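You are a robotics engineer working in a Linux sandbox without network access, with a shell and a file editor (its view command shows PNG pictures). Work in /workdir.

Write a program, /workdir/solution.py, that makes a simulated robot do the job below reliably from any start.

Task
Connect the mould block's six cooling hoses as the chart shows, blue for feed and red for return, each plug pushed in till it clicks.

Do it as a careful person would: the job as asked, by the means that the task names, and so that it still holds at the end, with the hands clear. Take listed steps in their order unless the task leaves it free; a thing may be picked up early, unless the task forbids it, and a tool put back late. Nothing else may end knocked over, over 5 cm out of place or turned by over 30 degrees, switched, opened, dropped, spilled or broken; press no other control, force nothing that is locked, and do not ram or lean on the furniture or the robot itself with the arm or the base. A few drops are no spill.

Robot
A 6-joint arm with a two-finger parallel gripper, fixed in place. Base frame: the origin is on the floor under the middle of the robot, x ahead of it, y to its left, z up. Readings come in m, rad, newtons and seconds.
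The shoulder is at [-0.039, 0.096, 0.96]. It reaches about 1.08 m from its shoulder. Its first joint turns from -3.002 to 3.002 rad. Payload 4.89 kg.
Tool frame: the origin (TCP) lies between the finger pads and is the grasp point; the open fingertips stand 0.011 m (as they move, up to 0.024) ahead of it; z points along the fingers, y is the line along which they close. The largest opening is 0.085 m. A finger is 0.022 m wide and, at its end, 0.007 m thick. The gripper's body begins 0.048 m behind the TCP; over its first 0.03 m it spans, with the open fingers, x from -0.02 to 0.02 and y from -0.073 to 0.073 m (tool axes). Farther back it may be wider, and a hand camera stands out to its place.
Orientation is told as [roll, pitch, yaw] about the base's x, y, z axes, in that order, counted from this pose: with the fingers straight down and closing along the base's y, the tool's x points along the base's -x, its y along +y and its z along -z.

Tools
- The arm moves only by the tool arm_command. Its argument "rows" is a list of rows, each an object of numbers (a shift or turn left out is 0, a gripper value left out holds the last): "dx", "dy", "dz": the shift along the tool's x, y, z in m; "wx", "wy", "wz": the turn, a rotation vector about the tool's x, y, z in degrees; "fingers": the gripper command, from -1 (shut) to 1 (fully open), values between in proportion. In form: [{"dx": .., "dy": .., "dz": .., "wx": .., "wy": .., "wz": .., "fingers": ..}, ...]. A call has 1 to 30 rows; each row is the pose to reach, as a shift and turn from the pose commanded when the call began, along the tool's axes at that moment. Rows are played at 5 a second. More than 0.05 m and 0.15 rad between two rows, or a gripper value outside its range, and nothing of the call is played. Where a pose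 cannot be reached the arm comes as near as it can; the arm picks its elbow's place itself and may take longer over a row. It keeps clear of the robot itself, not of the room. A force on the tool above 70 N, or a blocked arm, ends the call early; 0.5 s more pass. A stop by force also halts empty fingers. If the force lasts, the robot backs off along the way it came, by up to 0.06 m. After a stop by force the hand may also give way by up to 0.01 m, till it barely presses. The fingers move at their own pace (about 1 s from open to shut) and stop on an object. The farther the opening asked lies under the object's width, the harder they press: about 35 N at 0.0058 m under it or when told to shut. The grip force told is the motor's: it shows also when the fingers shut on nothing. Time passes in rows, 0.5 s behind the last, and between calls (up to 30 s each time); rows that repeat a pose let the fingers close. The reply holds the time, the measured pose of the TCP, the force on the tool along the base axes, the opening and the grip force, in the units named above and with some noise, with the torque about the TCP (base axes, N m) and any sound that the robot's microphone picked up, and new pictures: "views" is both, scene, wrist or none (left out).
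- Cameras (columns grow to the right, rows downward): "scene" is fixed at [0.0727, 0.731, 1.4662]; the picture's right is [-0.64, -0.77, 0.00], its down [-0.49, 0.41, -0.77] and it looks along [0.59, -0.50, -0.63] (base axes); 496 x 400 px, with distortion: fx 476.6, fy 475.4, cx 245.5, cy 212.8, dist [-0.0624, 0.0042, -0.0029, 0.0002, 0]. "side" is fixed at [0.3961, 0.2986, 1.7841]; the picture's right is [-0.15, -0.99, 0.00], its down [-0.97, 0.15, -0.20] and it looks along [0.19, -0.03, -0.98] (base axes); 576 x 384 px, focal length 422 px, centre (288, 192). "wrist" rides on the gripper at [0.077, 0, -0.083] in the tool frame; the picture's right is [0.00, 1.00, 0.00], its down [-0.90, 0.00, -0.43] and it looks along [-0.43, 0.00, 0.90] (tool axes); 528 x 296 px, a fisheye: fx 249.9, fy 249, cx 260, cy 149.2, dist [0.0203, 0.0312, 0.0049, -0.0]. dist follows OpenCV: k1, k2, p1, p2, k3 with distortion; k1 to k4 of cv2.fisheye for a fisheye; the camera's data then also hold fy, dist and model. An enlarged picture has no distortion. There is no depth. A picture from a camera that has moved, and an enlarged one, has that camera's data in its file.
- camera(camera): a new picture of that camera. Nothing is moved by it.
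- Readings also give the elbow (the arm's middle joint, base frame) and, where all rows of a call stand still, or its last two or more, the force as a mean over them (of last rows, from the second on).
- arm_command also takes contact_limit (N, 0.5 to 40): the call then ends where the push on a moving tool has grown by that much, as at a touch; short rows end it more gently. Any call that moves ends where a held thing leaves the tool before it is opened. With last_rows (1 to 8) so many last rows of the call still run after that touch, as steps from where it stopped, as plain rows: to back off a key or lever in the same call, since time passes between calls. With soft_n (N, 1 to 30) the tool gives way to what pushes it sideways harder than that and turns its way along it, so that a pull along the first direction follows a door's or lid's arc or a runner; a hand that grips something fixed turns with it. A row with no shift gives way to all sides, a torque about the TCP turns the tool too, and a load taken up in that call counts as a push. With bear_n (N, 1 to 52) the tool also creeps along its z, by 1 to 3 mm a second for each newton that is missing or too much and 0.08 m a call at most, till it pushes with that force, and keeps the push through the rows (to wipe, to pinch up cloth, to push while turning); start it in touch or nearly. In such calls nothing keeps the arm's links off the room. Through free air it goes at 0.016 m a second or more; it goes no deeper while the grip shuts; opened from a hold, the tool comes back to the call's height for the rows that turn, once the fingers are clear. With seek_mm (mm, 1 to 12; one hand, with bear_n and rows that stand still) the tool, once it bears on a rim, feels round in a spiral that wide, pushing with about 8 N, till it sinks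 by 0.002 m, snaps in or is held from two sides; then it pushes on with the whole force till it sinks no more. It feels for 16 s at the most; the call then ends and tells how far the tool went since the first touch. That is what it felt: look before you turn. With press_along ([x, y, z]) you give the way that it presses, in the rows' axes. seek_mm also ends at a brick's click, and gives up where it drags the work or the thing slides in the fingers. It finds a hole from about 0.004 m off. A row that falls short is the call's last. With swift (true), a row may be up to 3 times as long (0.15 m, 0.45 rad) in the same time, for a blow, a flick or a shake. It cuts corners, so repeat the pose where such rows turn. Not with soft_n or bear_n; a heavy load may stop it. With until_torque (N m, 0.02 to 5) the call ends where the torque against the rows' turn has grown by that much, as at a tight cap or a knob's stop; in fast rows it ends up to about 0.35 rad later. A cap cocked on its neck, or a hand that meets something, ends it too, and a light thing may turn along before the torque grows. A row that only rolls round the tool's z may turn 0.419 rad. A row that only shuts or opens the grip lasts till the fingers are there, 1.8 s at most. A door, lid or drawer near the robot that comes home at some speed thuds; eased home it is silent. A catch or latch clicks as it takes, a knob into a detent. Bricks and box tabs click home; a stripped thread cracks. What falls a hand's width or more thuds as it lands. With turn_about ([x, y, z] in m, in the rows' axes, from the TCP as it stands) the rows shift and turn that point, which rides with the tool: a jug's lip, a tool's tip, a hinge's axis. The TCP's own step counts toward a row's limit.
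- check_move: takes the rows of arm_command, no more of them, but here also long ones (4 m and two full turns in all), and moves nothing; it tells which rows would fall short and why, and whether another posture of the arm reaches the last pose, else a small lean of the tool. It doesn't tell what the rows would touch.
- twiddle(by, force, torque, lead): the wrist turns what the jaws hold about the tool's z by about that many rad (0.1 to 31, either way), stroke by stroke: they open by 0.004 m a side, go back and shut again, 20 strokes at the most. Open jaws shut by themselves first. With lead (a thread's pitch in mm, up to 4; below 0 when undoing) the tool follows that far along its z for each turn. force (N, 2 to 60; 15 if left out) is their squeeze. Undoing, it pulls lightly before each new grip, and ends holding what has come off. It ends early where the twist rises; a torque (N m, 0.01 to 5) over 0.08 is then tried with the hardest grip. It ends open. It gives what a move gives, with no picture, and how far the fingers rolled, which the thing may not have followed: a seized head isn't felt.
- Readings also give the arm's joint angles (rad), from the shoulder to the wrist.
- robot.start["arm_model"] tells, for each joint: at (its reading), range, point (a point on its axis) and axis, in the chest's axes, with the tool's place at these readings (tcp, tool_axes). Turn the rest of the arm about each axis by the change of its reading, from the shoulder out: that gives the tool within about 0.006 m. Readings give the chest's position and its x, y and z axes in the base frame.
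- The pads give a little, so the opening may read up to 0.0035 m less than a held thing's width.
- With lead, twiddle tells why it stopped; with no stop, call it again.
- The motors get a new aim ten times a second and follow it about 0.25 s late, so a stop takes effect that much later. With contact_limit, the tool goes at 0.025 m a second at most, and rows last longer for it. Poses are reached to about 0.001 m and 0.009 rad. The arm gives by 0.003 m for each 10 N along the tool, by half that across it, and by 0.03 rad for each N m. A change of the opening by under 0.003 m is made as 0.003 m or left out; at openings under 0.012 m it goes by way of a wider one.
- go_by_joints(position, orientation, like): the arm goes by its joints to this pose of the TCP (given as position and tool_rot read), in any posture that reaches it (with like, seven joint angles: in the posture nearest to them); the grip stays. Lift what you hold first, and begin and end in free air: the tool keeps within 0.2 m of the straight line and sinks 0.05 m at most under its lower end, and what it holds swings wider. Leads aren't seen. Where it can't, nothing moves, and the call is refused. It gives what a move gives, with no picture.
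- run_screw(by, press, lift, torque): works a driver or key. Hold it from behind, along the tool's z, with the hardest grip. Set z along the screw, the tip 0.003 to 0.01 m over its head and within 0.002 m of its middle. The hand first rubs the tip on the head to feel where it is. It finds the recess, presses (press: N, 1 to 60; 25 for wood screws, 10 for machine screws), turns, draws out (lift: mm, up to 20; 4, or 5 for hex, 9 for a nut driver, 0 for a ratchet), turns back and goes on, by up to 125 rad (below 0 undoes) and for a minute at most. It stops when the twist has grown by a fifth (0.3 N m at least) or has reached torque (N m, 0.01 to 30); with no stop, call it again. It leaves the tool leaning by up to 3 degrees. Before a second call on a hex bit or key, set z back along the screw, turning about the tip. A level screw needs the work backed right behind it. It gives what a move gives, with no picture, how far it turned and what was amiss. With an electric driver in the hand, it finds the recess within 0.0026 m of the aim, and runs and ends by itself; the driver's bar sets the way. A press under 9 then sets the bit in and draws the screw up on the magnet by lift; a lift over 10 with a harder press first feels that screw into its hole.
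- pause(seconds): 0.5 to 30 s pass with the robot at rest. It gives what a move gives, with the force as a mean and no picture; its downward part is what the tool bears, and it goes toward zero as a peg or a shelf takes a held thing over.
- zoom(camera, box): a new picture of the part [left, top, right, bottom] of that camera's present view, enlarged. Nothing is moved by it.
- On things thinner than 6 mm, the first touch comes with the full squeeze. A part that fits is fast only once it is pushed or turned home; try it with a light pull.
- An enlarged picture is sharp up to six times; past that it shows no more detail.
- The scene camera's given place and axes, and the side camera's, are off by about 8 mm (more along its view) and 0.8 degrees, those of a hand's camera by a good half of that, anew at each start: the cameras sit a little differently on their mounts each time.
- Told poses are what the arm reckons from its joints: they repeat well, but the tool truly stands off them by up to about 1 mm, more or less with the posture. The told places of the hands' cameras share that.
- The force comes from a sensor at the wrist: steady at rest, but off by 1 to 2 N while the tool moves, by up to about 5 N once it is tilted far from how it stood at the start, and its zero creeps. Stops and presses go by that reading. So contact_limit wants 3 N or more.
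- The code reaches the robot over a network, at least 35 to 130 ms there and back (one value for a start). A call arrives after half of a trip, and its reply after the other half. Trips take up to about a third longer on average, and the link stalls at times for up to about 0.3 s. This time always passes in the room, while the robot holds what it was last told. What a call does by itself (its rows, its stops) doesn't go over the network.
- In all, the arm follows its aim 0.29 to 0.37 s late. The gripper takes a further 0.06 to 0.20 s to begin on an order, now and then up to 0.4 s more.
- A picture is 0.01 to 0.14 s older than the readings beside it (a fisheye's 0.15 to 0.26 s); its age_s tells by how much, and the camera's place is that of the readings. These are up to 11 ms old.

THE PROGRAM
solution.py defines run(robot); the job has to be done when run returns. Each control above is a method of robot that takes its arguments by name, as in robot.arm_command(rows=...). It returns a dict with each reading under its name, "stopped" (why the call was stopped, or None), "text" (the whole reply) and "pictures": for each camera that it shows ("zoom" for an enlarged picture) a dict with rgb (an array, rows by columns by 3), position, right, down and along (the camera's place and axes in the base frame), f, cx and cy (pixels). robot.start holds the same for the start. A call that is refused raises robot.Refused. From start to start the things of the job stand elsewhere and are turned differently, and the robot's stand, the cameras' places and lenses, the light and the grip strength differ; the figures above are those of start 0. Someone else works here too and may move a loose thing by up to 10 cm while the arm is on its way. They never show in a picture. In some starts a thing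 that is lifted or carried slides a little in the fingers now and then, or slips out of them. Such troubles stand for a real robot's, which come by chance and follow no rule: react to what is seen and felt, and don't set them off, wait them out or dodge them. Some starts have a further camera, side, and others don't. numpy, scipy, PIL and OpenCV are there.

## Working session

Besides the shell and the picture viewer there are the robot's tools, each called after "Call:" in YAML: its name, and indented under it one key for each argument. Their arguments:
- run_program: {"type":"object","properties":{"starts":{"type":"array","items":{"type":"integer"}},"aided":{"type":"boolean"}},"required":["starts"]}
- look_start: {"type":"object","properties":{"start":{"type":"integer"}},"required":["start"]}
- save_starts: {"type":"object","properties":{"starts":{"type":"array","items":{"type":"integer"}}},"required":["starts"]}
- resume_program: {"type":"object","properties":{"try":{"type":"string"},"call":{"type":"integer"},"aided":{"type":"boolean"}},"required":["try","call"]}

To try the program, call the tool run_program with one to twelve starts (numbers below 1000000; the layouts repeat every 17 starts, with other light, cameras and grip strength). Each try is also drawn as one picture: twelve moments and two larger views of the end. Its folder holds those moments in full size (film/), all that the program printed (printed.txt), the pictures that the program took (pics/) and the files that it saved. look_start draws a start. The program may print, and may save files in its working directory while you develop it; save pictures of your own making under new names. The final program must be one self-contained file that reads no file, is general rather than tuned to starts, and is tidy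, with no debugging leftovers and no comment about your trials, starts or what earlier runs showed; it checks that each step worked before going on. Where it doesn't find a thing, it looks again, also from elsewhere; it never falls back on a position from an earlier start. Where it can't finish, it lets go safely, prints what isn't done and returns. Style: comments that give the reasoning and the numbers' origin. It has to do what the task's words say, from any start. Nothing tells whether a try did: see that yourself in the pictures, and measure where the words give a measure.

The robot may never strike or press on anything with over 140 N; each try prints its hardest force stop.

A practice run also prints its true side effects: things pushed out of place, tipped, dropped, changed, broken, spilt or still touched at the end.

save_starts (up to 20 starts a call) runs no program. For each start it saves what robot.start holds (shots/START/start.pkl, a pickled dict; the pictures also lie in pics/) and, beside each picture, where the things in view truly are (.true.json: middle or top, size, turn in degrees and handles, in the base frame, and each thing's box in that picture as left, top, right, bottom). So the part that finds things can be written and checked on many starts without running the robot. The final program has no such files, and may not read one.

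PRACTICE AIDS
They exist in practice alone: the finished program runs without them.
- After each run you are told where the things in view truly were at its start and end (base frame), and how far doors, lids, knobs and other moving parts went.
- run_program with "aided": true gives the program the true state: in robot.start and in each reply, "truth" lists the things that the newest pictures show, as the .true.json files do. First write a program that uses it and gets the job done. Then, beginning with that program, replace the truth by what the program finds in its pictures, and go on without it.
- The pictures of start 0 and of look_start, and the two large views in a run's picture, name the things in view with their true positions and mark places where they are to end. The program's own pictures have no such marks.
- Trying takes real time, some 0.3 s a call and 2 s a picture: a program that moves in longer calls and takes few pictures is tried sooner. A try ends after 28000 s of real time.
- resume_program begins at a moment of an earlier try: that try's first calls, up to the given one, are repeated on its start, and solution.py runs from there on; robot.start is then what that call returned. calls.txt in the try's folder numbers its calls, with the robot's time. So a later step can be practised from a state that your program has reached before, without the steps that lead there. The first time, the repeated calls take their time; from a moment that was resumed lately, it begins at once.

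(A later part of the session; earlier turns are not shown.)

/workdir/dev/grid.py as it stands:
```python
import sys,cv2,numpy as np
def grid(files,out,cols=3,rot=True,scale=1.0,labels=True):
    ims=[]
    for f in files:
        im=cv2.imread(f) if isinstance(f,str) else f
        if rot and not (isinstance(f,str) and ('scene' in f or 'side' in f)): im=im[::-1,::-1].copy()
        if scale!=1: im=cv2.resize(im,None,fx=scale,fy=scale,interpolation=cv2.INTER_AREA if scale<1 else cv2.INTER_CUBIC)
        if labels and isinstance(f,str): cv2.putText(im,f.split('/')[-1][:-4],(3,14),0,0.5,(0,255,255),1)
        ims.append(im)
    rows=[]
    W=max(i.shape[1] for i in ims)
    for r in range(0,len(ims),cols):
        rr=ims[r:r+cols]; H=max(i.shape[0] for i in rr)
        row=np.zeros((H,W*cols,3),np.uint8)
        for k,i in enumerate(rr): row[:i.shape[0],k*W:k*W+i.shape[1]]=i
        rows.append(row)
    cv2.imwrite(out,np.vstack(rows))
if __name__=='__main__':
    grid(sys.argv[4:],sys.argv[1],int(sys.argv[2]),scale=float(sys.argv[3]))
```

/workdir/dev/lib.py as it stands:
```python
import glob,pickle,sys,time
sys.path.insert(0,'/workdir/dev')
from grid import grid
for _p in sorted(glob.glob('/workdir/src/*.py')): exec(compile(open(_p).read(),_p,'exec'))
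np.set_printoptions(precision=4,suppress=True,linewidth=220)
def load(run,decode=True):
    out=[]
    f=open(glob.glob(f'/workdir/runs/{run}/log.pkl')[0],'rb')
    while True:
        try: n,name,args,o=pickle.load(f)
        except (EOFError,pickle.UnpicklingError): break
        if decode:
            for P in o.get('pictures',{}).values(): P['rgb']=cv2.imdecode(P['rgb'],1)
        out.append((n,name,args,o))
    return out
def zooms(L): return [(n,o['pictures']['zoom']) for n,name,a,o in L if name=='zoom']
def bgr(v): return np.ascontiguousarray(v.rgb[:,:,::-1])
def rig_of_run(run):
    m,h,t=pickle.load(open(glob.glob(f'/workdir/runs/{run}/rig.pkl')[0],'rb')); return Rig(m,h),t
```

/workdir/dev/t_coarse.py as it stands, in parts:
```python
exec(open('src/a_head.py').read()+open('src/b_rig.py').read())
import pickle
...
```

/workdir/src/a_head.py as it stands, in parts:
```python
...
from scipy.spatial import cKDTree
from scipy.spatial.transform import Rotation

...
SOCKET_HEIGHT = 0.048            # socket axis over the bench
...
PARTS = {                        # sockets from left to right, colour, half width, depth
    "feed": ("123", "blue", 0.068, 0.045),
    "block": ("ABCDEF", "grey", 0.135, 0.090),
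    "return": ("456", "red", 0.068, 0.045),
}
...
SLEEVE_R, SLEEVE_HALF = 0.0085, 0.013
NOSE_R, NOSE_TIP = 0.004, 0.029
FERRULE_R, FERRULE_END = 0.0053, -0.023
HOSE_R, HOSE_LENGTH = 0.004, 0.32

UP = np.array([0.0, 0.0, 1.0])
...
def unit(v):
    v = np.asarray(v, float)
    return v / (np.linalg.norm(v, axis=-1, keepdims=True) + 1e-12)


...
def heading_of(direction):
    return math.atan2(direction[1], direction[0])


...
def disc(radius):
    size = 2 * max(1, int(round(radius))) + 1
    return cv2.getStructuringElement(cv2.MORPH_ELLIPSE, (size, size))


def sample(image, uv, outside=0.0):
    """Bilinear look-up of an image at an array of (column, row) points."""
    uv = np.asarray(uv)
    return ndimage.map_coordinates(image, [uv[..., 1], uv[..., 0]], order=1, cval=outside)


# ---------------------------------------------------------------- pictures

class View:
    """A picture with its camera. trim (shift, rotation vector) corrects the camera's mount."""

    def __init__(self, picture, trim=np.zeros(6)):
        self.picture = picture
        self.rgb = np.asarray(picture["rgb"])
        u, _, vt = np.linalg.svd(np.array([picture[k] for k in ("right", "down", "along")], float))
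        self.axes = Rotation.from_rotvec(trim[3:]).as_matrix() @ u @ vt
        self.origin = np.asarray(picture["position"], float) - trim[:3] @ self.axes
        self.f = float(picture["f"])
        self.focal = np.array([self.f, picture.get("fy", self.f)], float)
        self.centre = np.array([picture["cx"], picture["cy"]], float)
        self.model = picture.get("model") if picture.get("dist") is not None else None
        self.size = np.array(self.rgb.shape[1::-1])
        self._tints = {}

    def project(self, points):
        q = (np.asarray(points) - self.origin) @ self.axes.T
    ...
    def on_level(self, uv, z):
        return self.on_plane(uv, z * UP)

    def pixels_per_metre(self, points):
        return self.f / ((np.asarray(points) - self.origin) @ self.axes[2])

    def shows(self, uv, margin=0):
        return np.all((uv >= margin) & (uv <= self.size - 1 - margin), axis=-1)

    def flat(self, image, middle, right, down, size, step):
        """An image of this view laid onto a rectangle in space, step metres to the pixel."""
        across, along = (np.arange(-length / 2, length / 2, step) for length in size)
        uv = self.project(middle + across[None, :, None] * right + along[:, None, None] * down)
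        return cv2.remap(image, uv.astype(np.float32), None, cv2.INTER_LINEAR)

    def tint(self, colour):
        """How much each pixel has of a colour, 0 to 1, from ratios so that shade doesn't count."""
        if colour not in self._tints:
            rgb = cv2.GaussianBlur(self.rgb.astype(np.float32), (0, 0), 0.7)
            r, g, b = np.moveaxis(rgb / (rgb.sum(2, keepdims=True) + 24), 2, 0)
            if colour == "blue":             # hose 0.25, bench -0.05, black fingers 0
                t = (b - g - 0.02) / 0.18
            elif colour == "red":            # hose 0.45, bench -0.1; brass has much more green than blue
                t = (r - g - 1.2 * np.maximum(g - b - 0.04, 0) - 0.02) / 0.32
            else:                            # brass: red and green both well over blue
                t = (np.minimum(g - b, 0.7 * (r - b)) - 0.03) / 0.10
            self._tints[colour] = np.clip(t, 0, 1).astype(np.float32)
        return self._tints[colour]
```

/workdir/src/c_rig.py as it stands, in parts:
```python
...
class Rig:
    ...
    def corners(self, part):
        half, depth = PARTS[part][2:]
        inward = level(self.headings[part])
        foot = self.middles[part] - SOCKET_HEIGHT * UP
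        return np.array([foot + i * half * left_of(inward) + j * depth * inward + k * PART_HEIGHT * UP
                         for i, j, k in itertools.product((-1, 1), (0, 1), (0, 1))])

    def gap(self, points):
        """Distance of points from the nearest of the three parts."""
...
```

```bash
cd /workdir; python3 - <<'E'
s=open('src/a_head.py').read()
s=s.replace('''def sample(image, uv, outside=0.0):
    """Bilinear look-up of an image at an array of (column, row) points."""
    uv = np.asarray(uv)
    return ndimage.map_coordinates(image, [uv[..., 1], uv[..., 0]], order=1, cval=outside)
''','''def sample(image, uv, outside=0.0):
    """Bilinear look-up of an image at an array of (column, row) points."""
    grid = np.asarray(uv, np.float32).reshape(-1, uv.shape[-2] if uv.ndim > 1 else 1, 2)
    values = cv2.remap(image, grid, None, cv2.INTER_LINEAR, borderValue=(outside,) * 3)
    return values.reshape(uv.shape[:-1] + image.shape[2:])


def climb(score, start, spread, rounds=8, count=160):
    """Maximise score (rows of parameters to values) by drawing round the best trials so far."""
    random = np.random.default_rng(0)
    mean, shape = np.asarray(start, float), np.diag(np.square(spread))
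    for _ in range(rounds):
        trials = np.vstack([mean, random.multivariate_normal(mean, shape, count, method="eigh")])
        best = trials[np.argsort(-score(trials))[:count // 8]]
        shape = 0.25 * shape + 0.75 * (best - mean).T @ (best - mean) / len(best)
        mean = best.mean(0)
    return mean
''')
s=s.replace('''        uv = self.project(middle + across[None, :, None] * right + along[:, None, None] * down)
        return cv2.remap(image, uv.astype(np.float32), None, cv2.INTER_LINEAR)
''','''        return sample(image, self.project(middle + across[None, :, None] * right + along[:, None, None] * down))
''')
s=s.replace("        self._tints = {}\n","        self._tints = {}\n        self._contrast = None\n")
s=s.replace('''    def tint(self, colour):''','''    def contrast(self):
        """The picture for finding edges: hue counts in full, brightness (shading, shadows) by less."""
        if self._contrast is None:
            r, g, b = np.moveaxis(cv2.GaussianBlur(self.rgb.astype(np.float32), (0, 0), 0.8), 2, 0)
            self._contrast = np.dstack([r - g, b - g, 0.15 * (r + g + b)]) / np.float32(np.percentile(self.rgb, 75))
        return self._contrast

    def tint(self, colour):''')
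open('src/a_head.py','w').write(s)
E
cat > src/d_hoses.py <<'E'


# ---------------------------------------------------------------- plugs

def axis_of(heading, dip):
    """The way a plug points; a positive dip has its nose down."""
    return np.stack(np.broadcast_arrays(np.cos(dip) * np.cos(heading), np.cos(dip) * np.sin(heading), -np.sin(dip)), -1)


class Plug:
    def __init__(self, colour, centre, axis, score=1.0):
        self.colour, self.centre, self.axis, self.score = colour, centre, axis, score
        self.socket = None                   # the socket that its nose is in
        self.mate = None                     # the plug at the hose's other end
        self.hose = self.at(FERRULE_END)[None]           # its hose's middle line, from the ferrule on

    def at(self, along):
        return self.centre + np.multiply.outer(along, self.axis)

    @property
    def heading(self):
        return heading_of(self.axis)

    @property
    def dip(self):
        return -math.asin(self.axis[2])

    def balls(self):
        """The plug as a row of balls: (x, y, z, radius)."""
        along = np.array([-0.019, -0.009, -0.003, 0.003, 0.009, 0.018, 0.025])
        return np.c_[self.at(along), [FERRULE_R] + [SLEEVE_R] * 4 + [NOSE_R] * 2]


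def ring(alongs, radius, degrees):
    """Points on a plug as (along, sideways, toward the camera); 0 degrees faces the camera."""
    return np.array([(t, radius * math.sin(math.radians(d)), radius * math.cos(math.radians(d)))
                     for t in alongs for d in degrees])


def on_plug(view, centres, axes, points):
    """Where those points are in the picture, for many poses of the plug at once."""
    sideways = unit(np.cross(axes, view.origin - centres))
    frames = np.stack([axes, sideways, np.cross(sideways, axes)], -2)
    return view.project(centres[:, None] + points @ frames)


SLEEVE_SPOTS = ring((-0.01, -0.003, 0.003, 0.01), SLEEVE_R, (-50, 0, 50))
FERRULE_SPOTS = ring((-0.016, -0.0205), FERRULE_R, (-35, 0, 35))
NOSE_SPOTS = ring((0.019, 0.023, 0.027), NOSE_R, (0,))
SIDES = np.vstack([ring(np.linspace(-0.011, 0.011, 6), SLEEVE_R, (-90, 90)),
                   ring((-0.0175, -0.0195, -0.0215), FERRULE_R, (-90, 90)),
                   ring((0.02, 0.023, 0.026), NOSE_R, (-90, 90))])
ARC = (-40, -20, 0, 20, 40)
RIMS = np.vstack([ring([-SLEEVE_HALF], FERRULE_R, ARC), ring([FERRULE_END], HOSE_R, ARC)])
FRONT_RIMS = np.vstack([ring([SLEEVE_HALF - 0.0003], SLEEVE_R - 0.0003, (-55, *ARC, 55)),
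                        ring([NOSE_TIP - 0.0002], NOSE_R - 0.0002, (-30, 0, 30))])


def colour_match(views, colour, centres, axes, nose=0.2):
    """0 to 1: how far sleeve, ferrule and nose have their colours where these poses put them."""
    total, seen = 0.0, 0.0
    for view in views:
        def share(tint, spots):
            return sample(view.tint(tint), on_plug(view, centres, axes, spots)).mean(1)
        sleeve, ferrule = share(colour, SLEEVE_SPOTS), share("brass", FERRULE_SPOTS)
        match = (1 - nose) * np.sqrt(sleeve**2 * ferrule) + nose * sleeve * share("brass", NOSE_SPOTS)
        shown = view.shows(view.project(centres), 10)
        total, seen = total + match * shown, seen + shown
    return total / np.maximum(seen, min(2, len(views)))


def edge_match(views, centres, axes, pixels=1.0):
    """0 to 1: how far the outlines of these poses lie on edges in the pictures."""
    total = 0.0
    for view in views:
        step = pixels / view.pixels_per_metre(centres[0])
        # A front rim's outline is its near half seen from behind, its far half seen from ahead.
        facing = np.sign(axes[0] @ (centres[0] - view.origin))
        points = np.vstack([SIDES, RIMS, FRONT_RIMS * [1, 1, facing]])
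        across = np.where(np.arange(len(points))[:, None] < len(SIDES), [0, step, 0], [step, 0, 0])
        inner, outer = (sample(view.contrast(), on_plug(view, centres, axes, points + k * across)) for k in (-1, 1))
        jump = np.linalg.norm(inner - outer, axis=-1)
        total = total + (jump / (jump + 0.25)).mean(1)
    return total / len(views)


def fit_plug(views, plug, floor, spread=0.002, nose=0.2):
    """The plug's pose that best fits the pictures, near a first guess, and not sunk into the floor."""
    def poses(x):
        return x[:, :3], axis_of(x[:, 3], x[:, 4])

    def score(x):
        centres, axes = poses(x)
        lowest = np.minimum(centres[:, 2] - SLEEVE_R - SLEEVE_HALF * abs(axes[:, 2]),
                            centres[:, 2] - NOSE_R + NOSE_TIP * axes[:, 2])
        return (0.3 * colour_match(views, plug.colour, centres, axes, nose) + edge_match(views, centres, axes)
                - 30 * np.maximum(floor - 0.001 - lowest, 0))

    views = [view for view in views if view.shows(view.project(plug.centre), 10)] or views
    x = climb(score, [*plug.centre, plug.heading, plug.dip], spread * np.array([1, 1, 1.5, 50, 60]), rounds=10)
    centres, axes = poses(x[None])
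    return Plug(plug.colour, centres[0], axes[0], colour_match(views, plug.colour, centres, axes, nose)[0])


def brass_spots(rig, views):
    """Points before the rig at which at least two views show brass: ferrules and noses."""
    step, size = 0.0025, (1.1, 0.44)
    middle = rig.middle - (size[1] / 2 - 0.02) * rig.ahead - SOCKET_HEIGHT * UP
    heights = np.arange(0.008, 0.085, 0.005)
    blurred = [cv2.GaussianBlur(view.tint("brass"), (0, 0), 2) for view in views]
    shares = np.array([[view.flat(image, middle + z * UP, rig.left, rig.ahead, size, step) for z in heights]
                       for view, image in zip(views, blurred)])
    volume = shares.mean(0) * (np.sort(shares, 0)[-2] > 0.4)
    z, row, column = np.nonzero((volume > 0) & (volume == ndimage.maximum_filter(volume, (7, 5, 5))))
    spots = (middle + heights[z, None] * UP + (column[:, None] * step - size[0] / 2) * rig.left
             + (row[:, None] * step - size[1] / 2) * rig.ahead)
    return spots[np.argsort(-volume[z, row, column])[:90]]


def find_plugs(rig, views):
    """Every plug in the pictures: those in sockets, then those that lie free."""
    plugs = []
    for name, mouth in rig.sockets.items():
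        centres = mouth - np.arange(SLEEVE_HALF, NOSE_TIP - 0.002, 0.002)[:, None] * rig.inward[name]
        axes = np.tile(rig.inward[name], (len(centres), 1))
        matches = {colour: colour_match(views, colour, centres, axes, nose=0) for colour in ("blue", "red")}
        colour = max(matches, key=lambda c: matches[c].max())
        if matches[colour].max() > 0.5:
            plug = fit_plug(views, Plug(colour, centres[matches[colour].argmax()], axes[0]), rig.bench, 0.001, nose=0)
            if plug.score > 0.55 and np.linalg.norm(np.cross(plug.centre - mouth, rig.inward[name])) < 0.006:
                plug.socket = name
                plugs.append(plug)

    def known(centre, reach):
        return any(np.linalg.norm(centre - plug.centre) < reach for plug in plugs)

    turns = axis_of(*np.mgrid[0:2 * math.pi:0.17, -0.2:1.0:0.2].reshape(2, -1))
    axes, guesses = np.vstack([turns, turns]), []
    for spot in brass_spots(rig, views):
        centres = np.vstack([spot + 0.018 * turns, spot - 0.022 * turns])    # taken as a ferrule, as a nose
        free = (rig.gap(centres) > 0.005) & (centres[:, 2] > rig.bench + 0.004)
        for colour in ("blue", "red"):
            match = colour_match(views, colour, centres, axes) * free
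            guesses.append(Plug(colour, centres[match.argmax()], axes[match.argmax()], match.max()))
    for guess in sorted(guesses, key=lambda guess: -guess.score):
        if guess.score > 0.35 and not known(guess.centre, 0.012):
            plug = fit_plug(views, guess, rig.bench)
            print('  guess', guess.colour, guess.centre, round(guess.score, 2), '->', plug.centre, round(plug.heading, 2), round(plug.dip, 2), round(plug.score, 2), round(edge_match(views, plug.centre[None], plug.axis[None])[0], 2)) if VERBOSE else 0  #D
            if plug.score > 0.45 and not known(plug.centre, 0.014):
                plugs.append(plug)
    return plugs
VERBOSE = False  #D


# ---------------------------------------------------------------- hoses

STEP = 0.005                                 # between the points of a traced hose
HIDDEN = 0.45                                # the credit for a point at which a hose might be, unseen


def hose_map(rig, view, colour):
    """Per pixel, 1 on a hose's middle line, 0 on the bare bench.

    The middle is one radius from an edge, which also holds where two hoses lie side by side.
    """
    radius = HOSE_R * view.pixels_per_metre(view.on_level(view.size / 2, rig.bench + 0.015))
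    fine = cv2.resize(view.tint(colour), None, fx=3, fy=3, interpolation=cv2.INTER_LINEAR) > 0.5
    depth = cv2.distanceTransform(fine.astype(np.uint8), cv2.DIST_L2, 5)[1::3, 1::3] / 3
    credit = np.maximum(1 - abs(depth - radius) / radius, HIDDEN * np.minimum(depth / radius, 1))
    other = np.maximum(view.tint("red" if colour == "blue" else "blue"), view.tint("brass"))
    credit = np.maximum(credit, HIDDEN * cv2.erode(other, disc(1))).astype(np.float32)
    for part, (_, paint, *_) in PARTS.items():
        if paint == colour:
            cv2.fillConvexPoly(credit, cv2.convexHull(np.int32(view.project(rig.corners(part)))), HIDDEN)
    return credit


def half_traces(rig, views, maps, plug):
    """The likeliest courses of a plug's hose to just past its middle, and the misfit summed along each."""
    swerves = np.mgrid[-0.3:0.31:0.15, -0.2:0.21:0.2].reshape(2, -1).T      # a hose bends by 17 mm radius at most
    paths, costs = plug.at(FERRULE_END)[None, None], np.zeros((1, 1))
    ways = np.array([[plug.heading + math.pi, -plug.dip]])
    for _ in range(int(HOSE_LENGTH / 2 / STEP) + 2):
        tried = (ways[:, None] + swerves).reshape(-1, 2)
        parent = np.repeat(np.arange(len(ways)), len(swerves))
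        points = paths[parent, -1] + STEP * axis_of(*tried.T)
        credit = np.mean([sample(image, view.project(points), HIDDEN) for view, image in zip(views, maps)], 0)
        cost = (costs[parent, -1] + 1 - credit + np.tile(swerves**2 @ [1.5, 1.5], len(ways))
                + 200 * np.maximum(rig.bench + HOSE_R - 0.001 - points[:, 2], 0))
        order = np.argsort(cost)[:1500]
        cells = np.floor(np.c_[points[order] / [0.002, 0.002, 0.004], tried[order] / 0.25]).astype(np.int64)
        keep = order[np.sort(np.unique(cells @ 1000 ** np.arange(5), return_index=True)[1])[:350]]
        paths = np.concatenate([paths[parent[keep]], points[keep, None]], 1)
        costs, ways = np.c_[costs[parent[keep]], cost[keep]], tried[keep]
    return paths, costs


def join(first, second):
    """The best whole hose made of two half traces that meet head on: (misfit per point, course)."""
    best = (1.0, None)
    for i, j in ((-1, -1), (-2, -2), (-3, -3), (-4, -4), (-1, -2), (-2, -3), (-3, -4)):
        gaps = cdist(first[0][:, i], second[0][:, j])
        kinks = cdist(first[0][:, i] - first[0][:, i - 1], second[0][:, j - 1] - second[0][:, j]) / STEP
        count = first[0].shape[1] + second[0].shape[1] + i + j
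        misfit = (first[1][:, i, None] + second[1][:, j] + (gaps / 0.003) ** 2 + 3 * kinks**2
                  + ((count * STEP - HOSE_LENGTH) / 0.012) ** 2) / count
        a, b = np.unravel_index(misfit.argmin(), misfit.shape)
        if misfit[a, b] < best[0]:
            best = (misfit[a, b], np.vstack([first[0][a, :i], second[0][b, j::-1]]))
    return best


def pair_up(rig, views, plugs, colour):
    """Trace the hoses of one colour and give each plug its mate."""
    plugs = [plug for plug in plugs if plug.colour == colour]
    maps = [hose_map(rig, view, colour) for view in views]
    halves = [half_traces(rig, views, maps, plug) for plug in plugs]
    hoses = {pair: join(halves[pair[0]], halves[pair[1]]) for pair in itertools.combinations(range(len(plugs)), 2)}
    hoses = {pair: hose for pair, hose in hoses.items() if hose[0] < 0.55}
    print('  hoses', {k: (round(float(v[0]), 2), len(v[1])) for k, v in hoses.items()}) if VERBOSE else 0  #D

    def worth(pairs):                        # two hoses can't run along one line
        shared = sum((cdist(hoses[a][1], hoses[b][1]).min(1) < HOSE_R).mean() for a, b in itertools.combinations(pairs, 2))
        return sum(0.6 - hoses[pair][0] for pair in pairs) - shared

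    choices = [pairs for count in range(4) for pairs in itertools.combinations(hoses, count)
               if len({end for pair in pairs for end in pair}) == 2 * count]
    for plug, (paths, _) in zip(plugs, halves):
        plug.hose = paths[0]
    for a, b in max(choices, key=worth):
        plugs[a].mate, plugs[a].hose = plugs[b], hoses[a, b][1]
        plugs[b].mate, plugs[b].hose = plugs[a], hoses[a, b][1][::-1]
E
sed -i 's/^from scipy.spatial.transform/from scipy.spatial.distance import cdist\nfrom scipy.spatial.transform/' src/a_head.py
cat >> dev/lib.py <<'E'
def draw(view,plugs,scale=1.5,extra=()):
    im=cv2.resize(bgr(view),None,fx=scale,fy=scale,interpolation=cv2.INTER_CUBIC)
    P=lambda X:np.int32(((view.project(X)+0.5)*scale-0.5)*16)
    cols=[(0,255,255),(255,255,0),(255,0,255),(255,255,255),(0,160,255),(0,255,0)]*3; k=0; done=set()
    for p in plugs:
        if id(p) not in done:
            cv2.polylines(im,[P(p.hose)],False,cols[k] if p.mate else (0,0,0),1,cv2.LINE_AA,4); k+=1; done.add(id(p.mate))
        for uv in on_plug(view,p.centre[None],p.axis[None],np.vstack([SIDES,RIMS,FRONT_RIMS]))[0]:
            cv2.circle(im,tuple(np.int32(((uv+0.5)*scale-0.5)*16)),8,(0,255,255) if p.socket is None else (0,255,0),-1,cv2.LINE_AA,4)
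    for X in extra: cv2.circle(im,tuple(P(X)),40,(255,255,255),1,cv2.LINE_AA,4)
    return im
E
cat > dev/t_plugs.py <<'E'
exec(open('/workdir/dev/lib.py').read())
VERBOSE='-v' in sys.argv
ims=[]
for s in [int(a) for a in sys.argv[1:] if a[0]!='-']:
    run=f'010_start{s}'; rig,trim=rig_of_run(run); L=load(run); Z=zooms(L)
    truth=[t for n,name,a,o in L for t in o.get('truth',[]) if 'plug' in t['name']]
    T=np.unique(np.array([t['centre'] for t in truth]),axis=0)
    for colour,ZZ in (('red',Z[-6:-3]),('blue',Z[-3:])):
        views=[View(P,trim) for n,P in ZZ]
        t0=time.time(); plugs=find_plugs(rig,views); t1=time.time()
        pair_up(rig,views,plugs,colour); t2=time.time()
        mine=[p for p in plugs if p.colour==colour]
        E=np.array([(p.at(0.003)-T)[np.linalg.norm(p.at(0.003)-T,axis=1).argmin()] for p in mine])*1000
        print(s,colour,len(mine),sum(p.mate is not None for p in mine),'len',sorted({len(p.hose) for p in mine}),'min',round(min(p.score for p in mine),2),'err',np.median(E,0).round(1),np.abs(E).max(0).round(1),'dips',np.round([p.dip for p in mine],2),f'{t1-t0:.1f} {t2-t1:.1f}s')
        ims.append(draw(views[0],mine,1.25))
grid(ims,'view/g.png',3)
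E
python3 dev/t_plugs.py -v 7
```

```text
  guess red [0.695  0.1065 0.7488] 0.95 -> [0.6942 0.1062 0.7493] -0.19 0.01 0.98 0.52
  guess red [0.7214 0.2778 0.7503] 0.93 -> [0.7222 0.2789 0.7491] 0.31 0.02 0.97 0.5
  guess red [0.7575 0.1774 0.7488] 0.91 -> [0.7565 0.1766 0.7493] 0.14 -0.0 0.96 0.52
  guess red [0.7064 0.3253 0.7503] 0.9 -> [0.7072 0.3268 0.749 ] 0.31 0.02 0.97 0.51
  guess red [0.7506 0.2256 0.7488] 0.88 -> [0.7491 0.2262 0.7489] 0.14 0.0 0.97 0.51
  guess red [0.6855 0.0555 0.7488] 0.87 -> [0.6849 0.057  0.7492] -0.19 -0.0 0.99 0.52
  guess blue [0.7218 0.3701 0.7453] 0.71 -> [0.7171 0.3726 0.7488] 2.17 0.02 0.76 0.42
  guess blue [0.7358 0.3895 0.7468] 0.7 -> [0.7349 0.3858 0.7505] -1.12 0.09 0.77 0.48
  guess blue [0.7593 0.4679 0.7538] 0.59 -> [0.7607 0.4726 0.7485] 0.34 -0.01 0.72 0.3
  guess red [0.7101 0.3262 0.7709] 0.36 -> [0.7079 0.3265 0.7505] -2.86 0.17 0.81 0.44
  guess blue [0.7097 0.3658 0.7787] 0.36 -> [0.7069 0.364  0.7877] -0.7 0.52 0.5 0.34
  hoses {(0, 5): (0.18, 67), (1, 3): (0.21, 67), (2, 4): (0.28, 67)}
7 red 6 6 len [67] min 0.96 err [ 0.1 -1.3  1.1] [ 71.2 121.6   1.3] dips [ 0.01  0.02 -0.    0.02  0.   -0.  ] 1.0 0.3s
  guess red [0.7071 0.3249 0.7453] 0.92 -> [0.7075 0.3264 0.7489] 0.3 0.0 0.97 0.51
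  guess red [0.7262 0.2771 0.7453] 0.86 -> [0.7228 0.279  0.7493] -2.85 -0.02 0.88 0.43
  guess blue [0.7026 0.579  0.7488] 0.82 -> [0.7021 0.5784 0.7487] -0.21 -0.02 0.92 0.47
  guess blue [0.7122 0.629  0.7453] 0.82 -> [0.7123 0.6275 0.7487] -0.22 -0.01 0.91 0.48
  guess blue [0.7441 0.5195 0.7488] 0.79 -> [0.7442 0.519  0.7486] 0.32 -0.0 0.82 0.43
  guess blue [0.7618 0.4729 0.7488] 0.67 -> [0.7611 0.4717 0.7485] 0.33 0.0 0.85 0.43
  guess blue [0.7165 0.3737 0.7503] 0.63 -> [0.7163 0.3725 0.7501] -0.93 0.06 0.79 0.43
  guess blue [0.7366 0.3843 0.7495] 0.6 -> [0.7352 0.3852 0.7499] -1.12 0.09 0.77 0.43
  guess red [0.7535 0.225  0.7468] 0.45 -> [0.7493 0.2281 0.7508] -2.9 0.05 0.86 0.2
  hoses {(0, 1): (0.29, 67), (2, 3): (0.29, 67), (3, 4): (0.54, 68), (3, 5): (0.44, 69), (4, 5): (0.26, 67)}
7 blue 6 6 len [67] min 0.77 err [ 1.  -1.   0.7] [1.2 1.5 0.9] dips [-0.02 -0.01 -0.    0.    0.06  0.09] 0.8 0.3s
```

```bash
cd /workdir; python3 - <<'E'
s=open('src/d_hoses.py').read()
s=s.replace('''SIDES = np.vstack(''','''HOSE_SPOTS = ring((-0.028, -0.032, -0.036), HOSE_R, (0,))
SIDES = np.vstack(''')
s=s.replace('''        match = (1 - nose) * np.sqrt(sleeve**2 * ferrule) + nose * sleeve * share("brass", NOSE_SPOTS)
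''','''        match = sleeve * ((0.75 - nose) * np.sqrt(ferrule) + 0.25 * ferrule * share(colour, HOSE_SPOTS)
                          + nose * share("brass", NOSE_SPOTS))
''').replace("sleeve, ferrule and nose have","sleeve, ferrule, nose and hose have")
s=s.replace('''            plug = fit_plug(views, guess, rig.bench)
''','''            plug = fit_plug(views, guess, rig.bench)
            # Both ends are brass, so try it the other way round as well.
            plug = max(plug, fit_plug(views, Plug(plug.colour, plug.centre, -plug.axis), rig.bench, 0.001), key=lambda p: p.score)
''')
open('src/d_hoses.py','w').write(s)
E
python3 dev/t_plugs.py 0 2 3 4 6 7 8 9 10 11 13 15; python3 dev/t_plugs.py 3 13 8 >/dev/null
```

```text
0 red 6 6 len [67] min 0.94 err [-0.5  0.3  0.3] [ 38.7 155.1   0.7] dips [0.01 0.01 0.01 0.02 0.01 0.09] 1.2 0.3s
0 blue 6 6 len [66, 67] min 0.82 err [-0.5  0.2  0.7] [0.9 0.7 0.9] dips [ 0.    0.03  0.02 -0.02 -0.   -0.01] 1.1 0.3s
2 red 6 6 len [66, 67] min 0.9 err [-1.2 -0.3  0.4] [ 73.  100.7   0.7] dips [ 0.01  0.    0.02  0.06 -0.02 -0.01] 1.1 0.3s
2 blue 6 6 len [66, 67] min 0.9 err [-0.5 -0.9  0.7] [1.  1.1 1.1] dips [ 0.01 -0.01 -0.02 -0.02  0.01 -0.01] 1.1 0.3s
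3 red 6 6 len [67] min 0.94 err [-0.3  0.3  0.3] [92.4 66.3  1. ] dips [0.02 0.13 0.02 0.01 0.01 0.03] 1.2 0.3s
3 blue 6 6 len [66, 67] min 0.81 err [-1.   0.5  0.9] [1.4 0.7 1. ] dips [-0.01 -0.01 -0.   -0.01 -0.   -0.01] 1.1 0.3s
4 red 6 6 len [67] min 0.93 err [-0.5 -0.1  1.1] [ 15.5 105.3   1.2] dips [0.01 0.02 0.   0.   0.01 0.02] 1.2 0.3s
4 blue 6 6 len [67] min 0.76 err [-0.   0.5  1.3] [0.3 0.7 1.5] dips [-0.03 -0.02 -0.   -0.03 -0.15 -0.02] 1.1 0.3s
6 red 6 6 len [66, 67] min 0.93 err [ 1.  -0.5  1.4] [ 78.6 108.3   2.3] dips [ 0.   -0.   -0.    0.09  0.    0.1 ] 1.2 0.3s
6 blue 6 6 len [66, 67] min 0.71 err [1.4 0.7 1.5] [1.8 1.2 1.5] dips [-0.01 -0.01 -0.01 -0.01 -0.01 -0.01] 1.1 0.3s
7 red 6 6 len [67] min 0.96 err [ 0.1 -1.3  1.2] [ 71.2 121.6   1.3] dips [ 0.    0.02 -0.    0.02  0.   -0.01] 1.2 0.3s
7 blue 6 6 len [66, 67] min 0.74 err [ 1.  -1.   0.7] [1.2 1.5 0.9] dips [-0.02 -0.02 -0.   -0.    0.05  0.08] 1.2 0.3s
8 red 6 6 len [66, 67] min 0.95 err [-0.3  0.1  1.1] [127.9  72.6   1.2] dips [ 0.01  0.    0.02 -0.    0.01  0.  ] 1.1 0.3s
8 blue 6 6 len [67] min 0.92 err [-0.2  0.4  0.8] [0.6 0.5 1.2] dips [-0.    0.01  0.09 -0.02 -0.01 -0.02] 1.2 0.3s
9 red 6 6 len [66, 67] min 0.95 err [-0.7  0.9  1.1] [ 39.1 126.2   1.5] dips [ 0.02 -0.    0.02 -0.01  0.01  0.03] 1.3 0.3s
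9 blue 6 6 len [66, 67] min 0.91 err [-0.5  0.7  0.9] [0.9 1.3 1.3] dips [ 0.01  0.02  0.02 -0.06  0.02 -0.03] 1.1 0.3s
10 red 6 6 len [67] min 0.9 err [ 1.  -0.3  0.9] [ 99.5 133.4   0.9] dips [ 0.02  0.01 -0.01 -0.03 -0.01  0.01] 1.1 0.3s
10 blue 6 4 len [35, 67] min 0.51 err [ 0.9 -0.   1. ] [5.3 0.6 3.7] dips [ 0.   -0.03  0.01 -0.01 -0.01 -0.06] 1.2 0.3s
11 red 6 6 len [67] min 0.96 err [-1.3 -0.4  0.4] [ 21.9 109.8   0.9] dips [ 0.01  0.    0.01  0.01  0.   -0.  ] 1.1 0.3s
11 blue 6 6 len [66, 67] min 0.87 err [-1.3 -0.9  1.4] [2.  1.2 1.5] dips [ 0.03 -0.01  0.02 -0.01 -0.01 -0.  ] 1.1 0.3s
13 red 6 6 len [66, 67] min 0.86 err [ 0.9 -0.2  1.1] [ 12.5 122.    1.2] dips [0.01 0.01 0.01 0.01 0.01 0.02] 1.1 0.3s
13 blue 6 6 len [66, 67] min 0.78 err [0.4 0.3 1.4] [0.8 0.8 1.7] dips [-0.02 -0.   -0.02  0.1  -0.    0.05] 1.1 0.3s
15 red 6 6 len [67] min 0.95 err [0.5 0.8 1.4] [ 3.3 97.4  1.4] dips [0.   0.01 0.   0.   0.01 0.02] 1.2 0.3s
15 blue 6 6 len [67] min 0.78 err [0.1 0.4 1.2] [0.5 0.9 1.7] dips [ 0.    0.   -0.02 -0.01  0.03 -0.01] 1.1 0.3s
```

View /workdir/view/g.png

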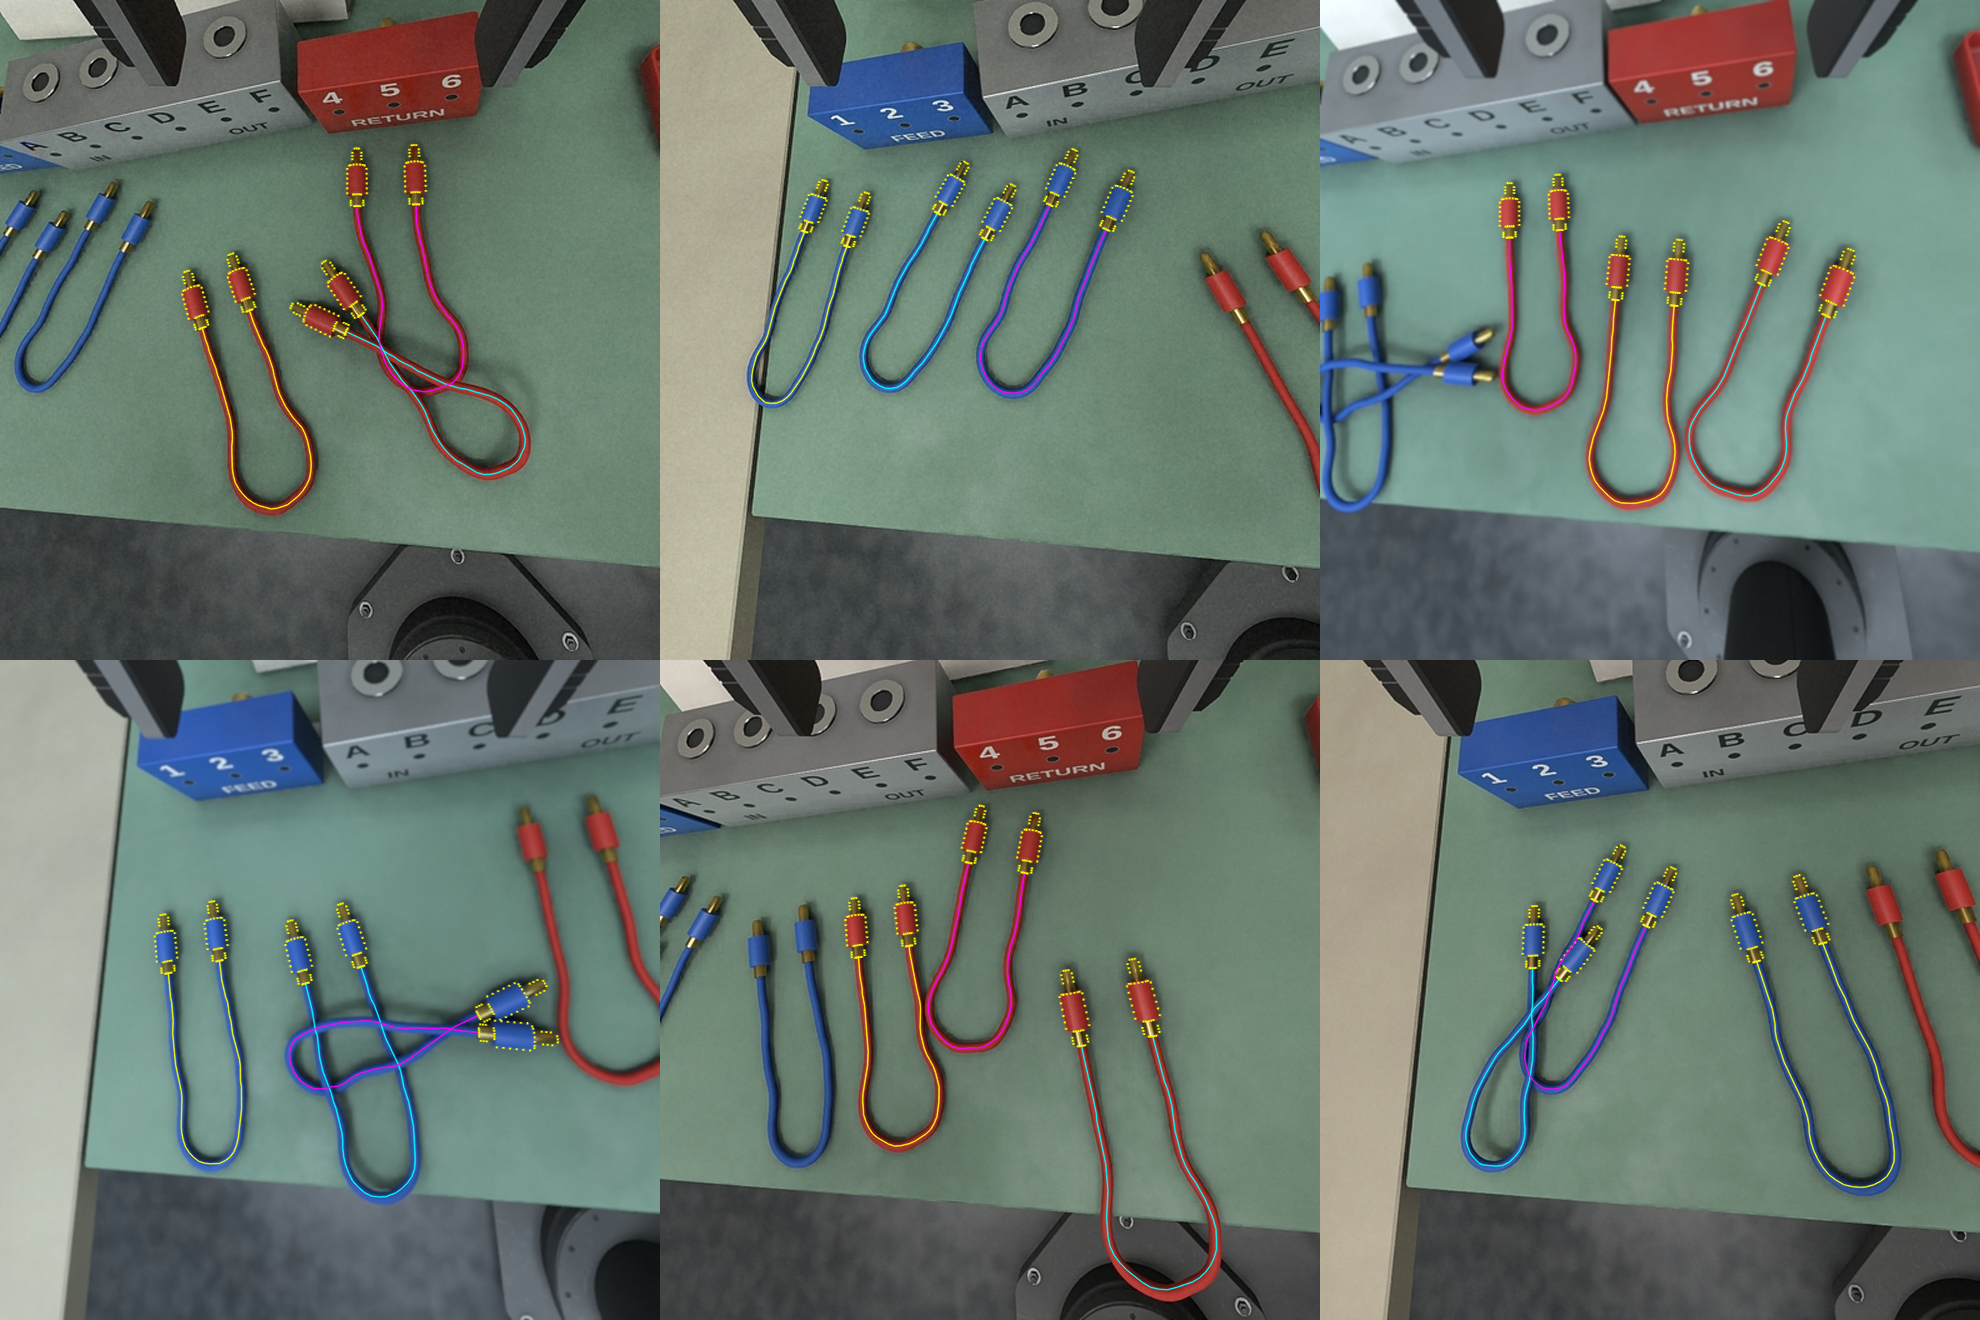

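```bash
cd /workdir; sed -i 's/HOSE_R, HOSE_LENGTH = 0.004, 0.32$/HOSE_R, HOSE_LENGTH = 0.004, 0.34/' src/a_head.py; python3 dev/t_plugs.py -v 0 11 10 | grep -v "guess red" | cut -c1-170 | tail -32; python3 dev/t_plugs.py 10 15 4 > /dev/null
```

```text
  guess blue [0.6682 0.2818 0.7486] 0.82 -> [0.6674 0.2813 0.7488] 0.28 0.0 0.93 0.49
  guess blue [0.6378 0.5225 0.745 ] 0.82 -> [0.6378 0.5205 0.7486] -0.43 0.03 0.87 0.51
  guess blue [0.6578 0.565  0.75  ] 0.72 -> [0.6587 0.5659 0.7486] -0.43 0.02 0.87 0.51
  guess blue [0.6779 0.425  0.7522] 0.67 -> [0.6782 0.4265 0.7485] -0.25 -0.02 0.82 0.47
  guess blue [0.6532 0.3318 0.7536] 0.65 -> [0.6537 0.3296 0.7489] 0.28 -0.0 0.93 0.5
  guess blue [0.6657 0.3774 0.7536] 0.54 -> [0.6666 0.3778 0.7487] -0.24 -0.01 0.87 0.47
  hoses {(0, 4): (0.2, 67), (1, 2): (0.29, 67), (3, 5): (0.27, 67)}
0 blue 6 6 len [67] min 0.82 err [-0.5  0.2  0.7] [0.9 0.7 0.9] dips [ 0.    0.03  0.02 -0.02 -0.   -0.01] 1.1 0.3s
  guess blue [0.7561 0.3672 0.7519] 0.73 -> [0.7552 0.369  0.7482] -0.02 -0.01 0.9 0.52
  guess blue [0.7539 0.3175 0.7497] 0.59 -> [0.7544 0.3188 0.7485] -0.01 -0.01 0.91 0.5
  hoses {(0, 4): (0.27, 67), (1, 5): (0.21, 68), (2, 3): (0.29, 67)}
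11 red 6 6 len [67, 68] min 0.96 err [-1.3 -0.4  0.4] [ 21.9 109.8   0.9] dips [ 0.01  0.    0.01  0.01  0.   -0.  ] 1.1 0.3s
  guess blue [0.6803 0.5297 0.7483] 0.89 -> [0.6802 0.5287 0.7496] -0.34 0.03 0.92 0.52
  guess blue [0.6804 0.4267 0.7497] 0.82 -> [0.6818 0.4261 0.7494] -0.29 -0.01 0.94 0.51
  guess blue [0.6953 0.5747 0.7533] 0.77 -> [0.6968 0.5758 0.7494] -0.33 0.02 0.91 0.52
  guess blue [0.6958 0.4746 0.7489] 0.75 -> [0.6959 0.4741 0.7492] -0.3 -0.01 0.94 0.5
  guess blue [0.7567 0.3676 0.7483] 0.71 -> [0.7551 0.3679 0.7493] -0.01 -0.01 0.87 0.48
  guess blue [0.7543 0.32   0.7533] 0.65 -> [0.7546 0.3178 0.7492] -0.01 -0.0 0.88 0.48
  hoses {(0, 2): (0.2, 68), (1, 3): (0.2, 68), (4, 5): (0.21, 67)}
11 blue 6 6 len [67, 68] min 0.87 err [-1.3 -0.9  1.4] [2.  1.2 1.5] dips [ 0.03 -0.01  0.02 -0.01 -0.01 -0.  ] 1.1 0.3s
  guess blue [0.7771 0.2797 0.7502] 0.76 -> [0.7787 0.2812 0.749 ] -0.24 -0.0 0.92 0.54
  guess blue [0.7914 0.3297 0.7488] 0.41 -> [0.7919 0.3294 0.7491] -0.3 -0.04 0.9 0.26
  hoses {(0, 1): (0.28, 67), (2, 3): (0.32, 67), (4, 5): (0.21, 67)}
10 red 6 6 len [67] min 0.9 err [ 1.  -0.3  0.9] [ 99.5 133.4   0.9] dips [ 0.02  0.01 -0.01 -0.03 -0.01  0.01] 1.1 0.3s
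  guess blue [0.7451 0.5021 0.7488] 0.85 -> [0.745  0.5029 0.7488] -0.08 0.0 0.96 0.53
  guess blue [0.6877 0.3601 0.7488] 0.85 -> [0.6881 0.3608 0.7493] 0.09 -0.03 0.97 0.55
  guess blue [0.7399 0.4526 0.7502] 0.82 -> [0.7411 0.4529 0.7489] -0.07 0.01 0.95 0.52
  guess blue [0.7796 0.2822 0.7523] 0.67 -> [0.7786 0.2807 0.749 ] -0.24 -0.01 0.9 0.49
  guess blue [0.7914 0.3293 0.7502] 0.57 -> [0.7919 0.3294 0.7489] -0.27 -0.01 0.89 0.49
  guess blue [0.6971 0.311  0.7452] 0.5 -> [0.6927 0.3111 0.7515] -3.06 -0.06 0.51 0.35
  hoses {(0, 2): (0.21, 67), (3, 4): (0.24, 67)}
10 blue 6 4 len [37, 67] min 0.51 err [ 0.9 -0.   1. ] [5.3 0.6 3.7] dips [ 0.   -0.03  0.01 -0.01 -0.01 -0.06] 1.1 0.3s
```

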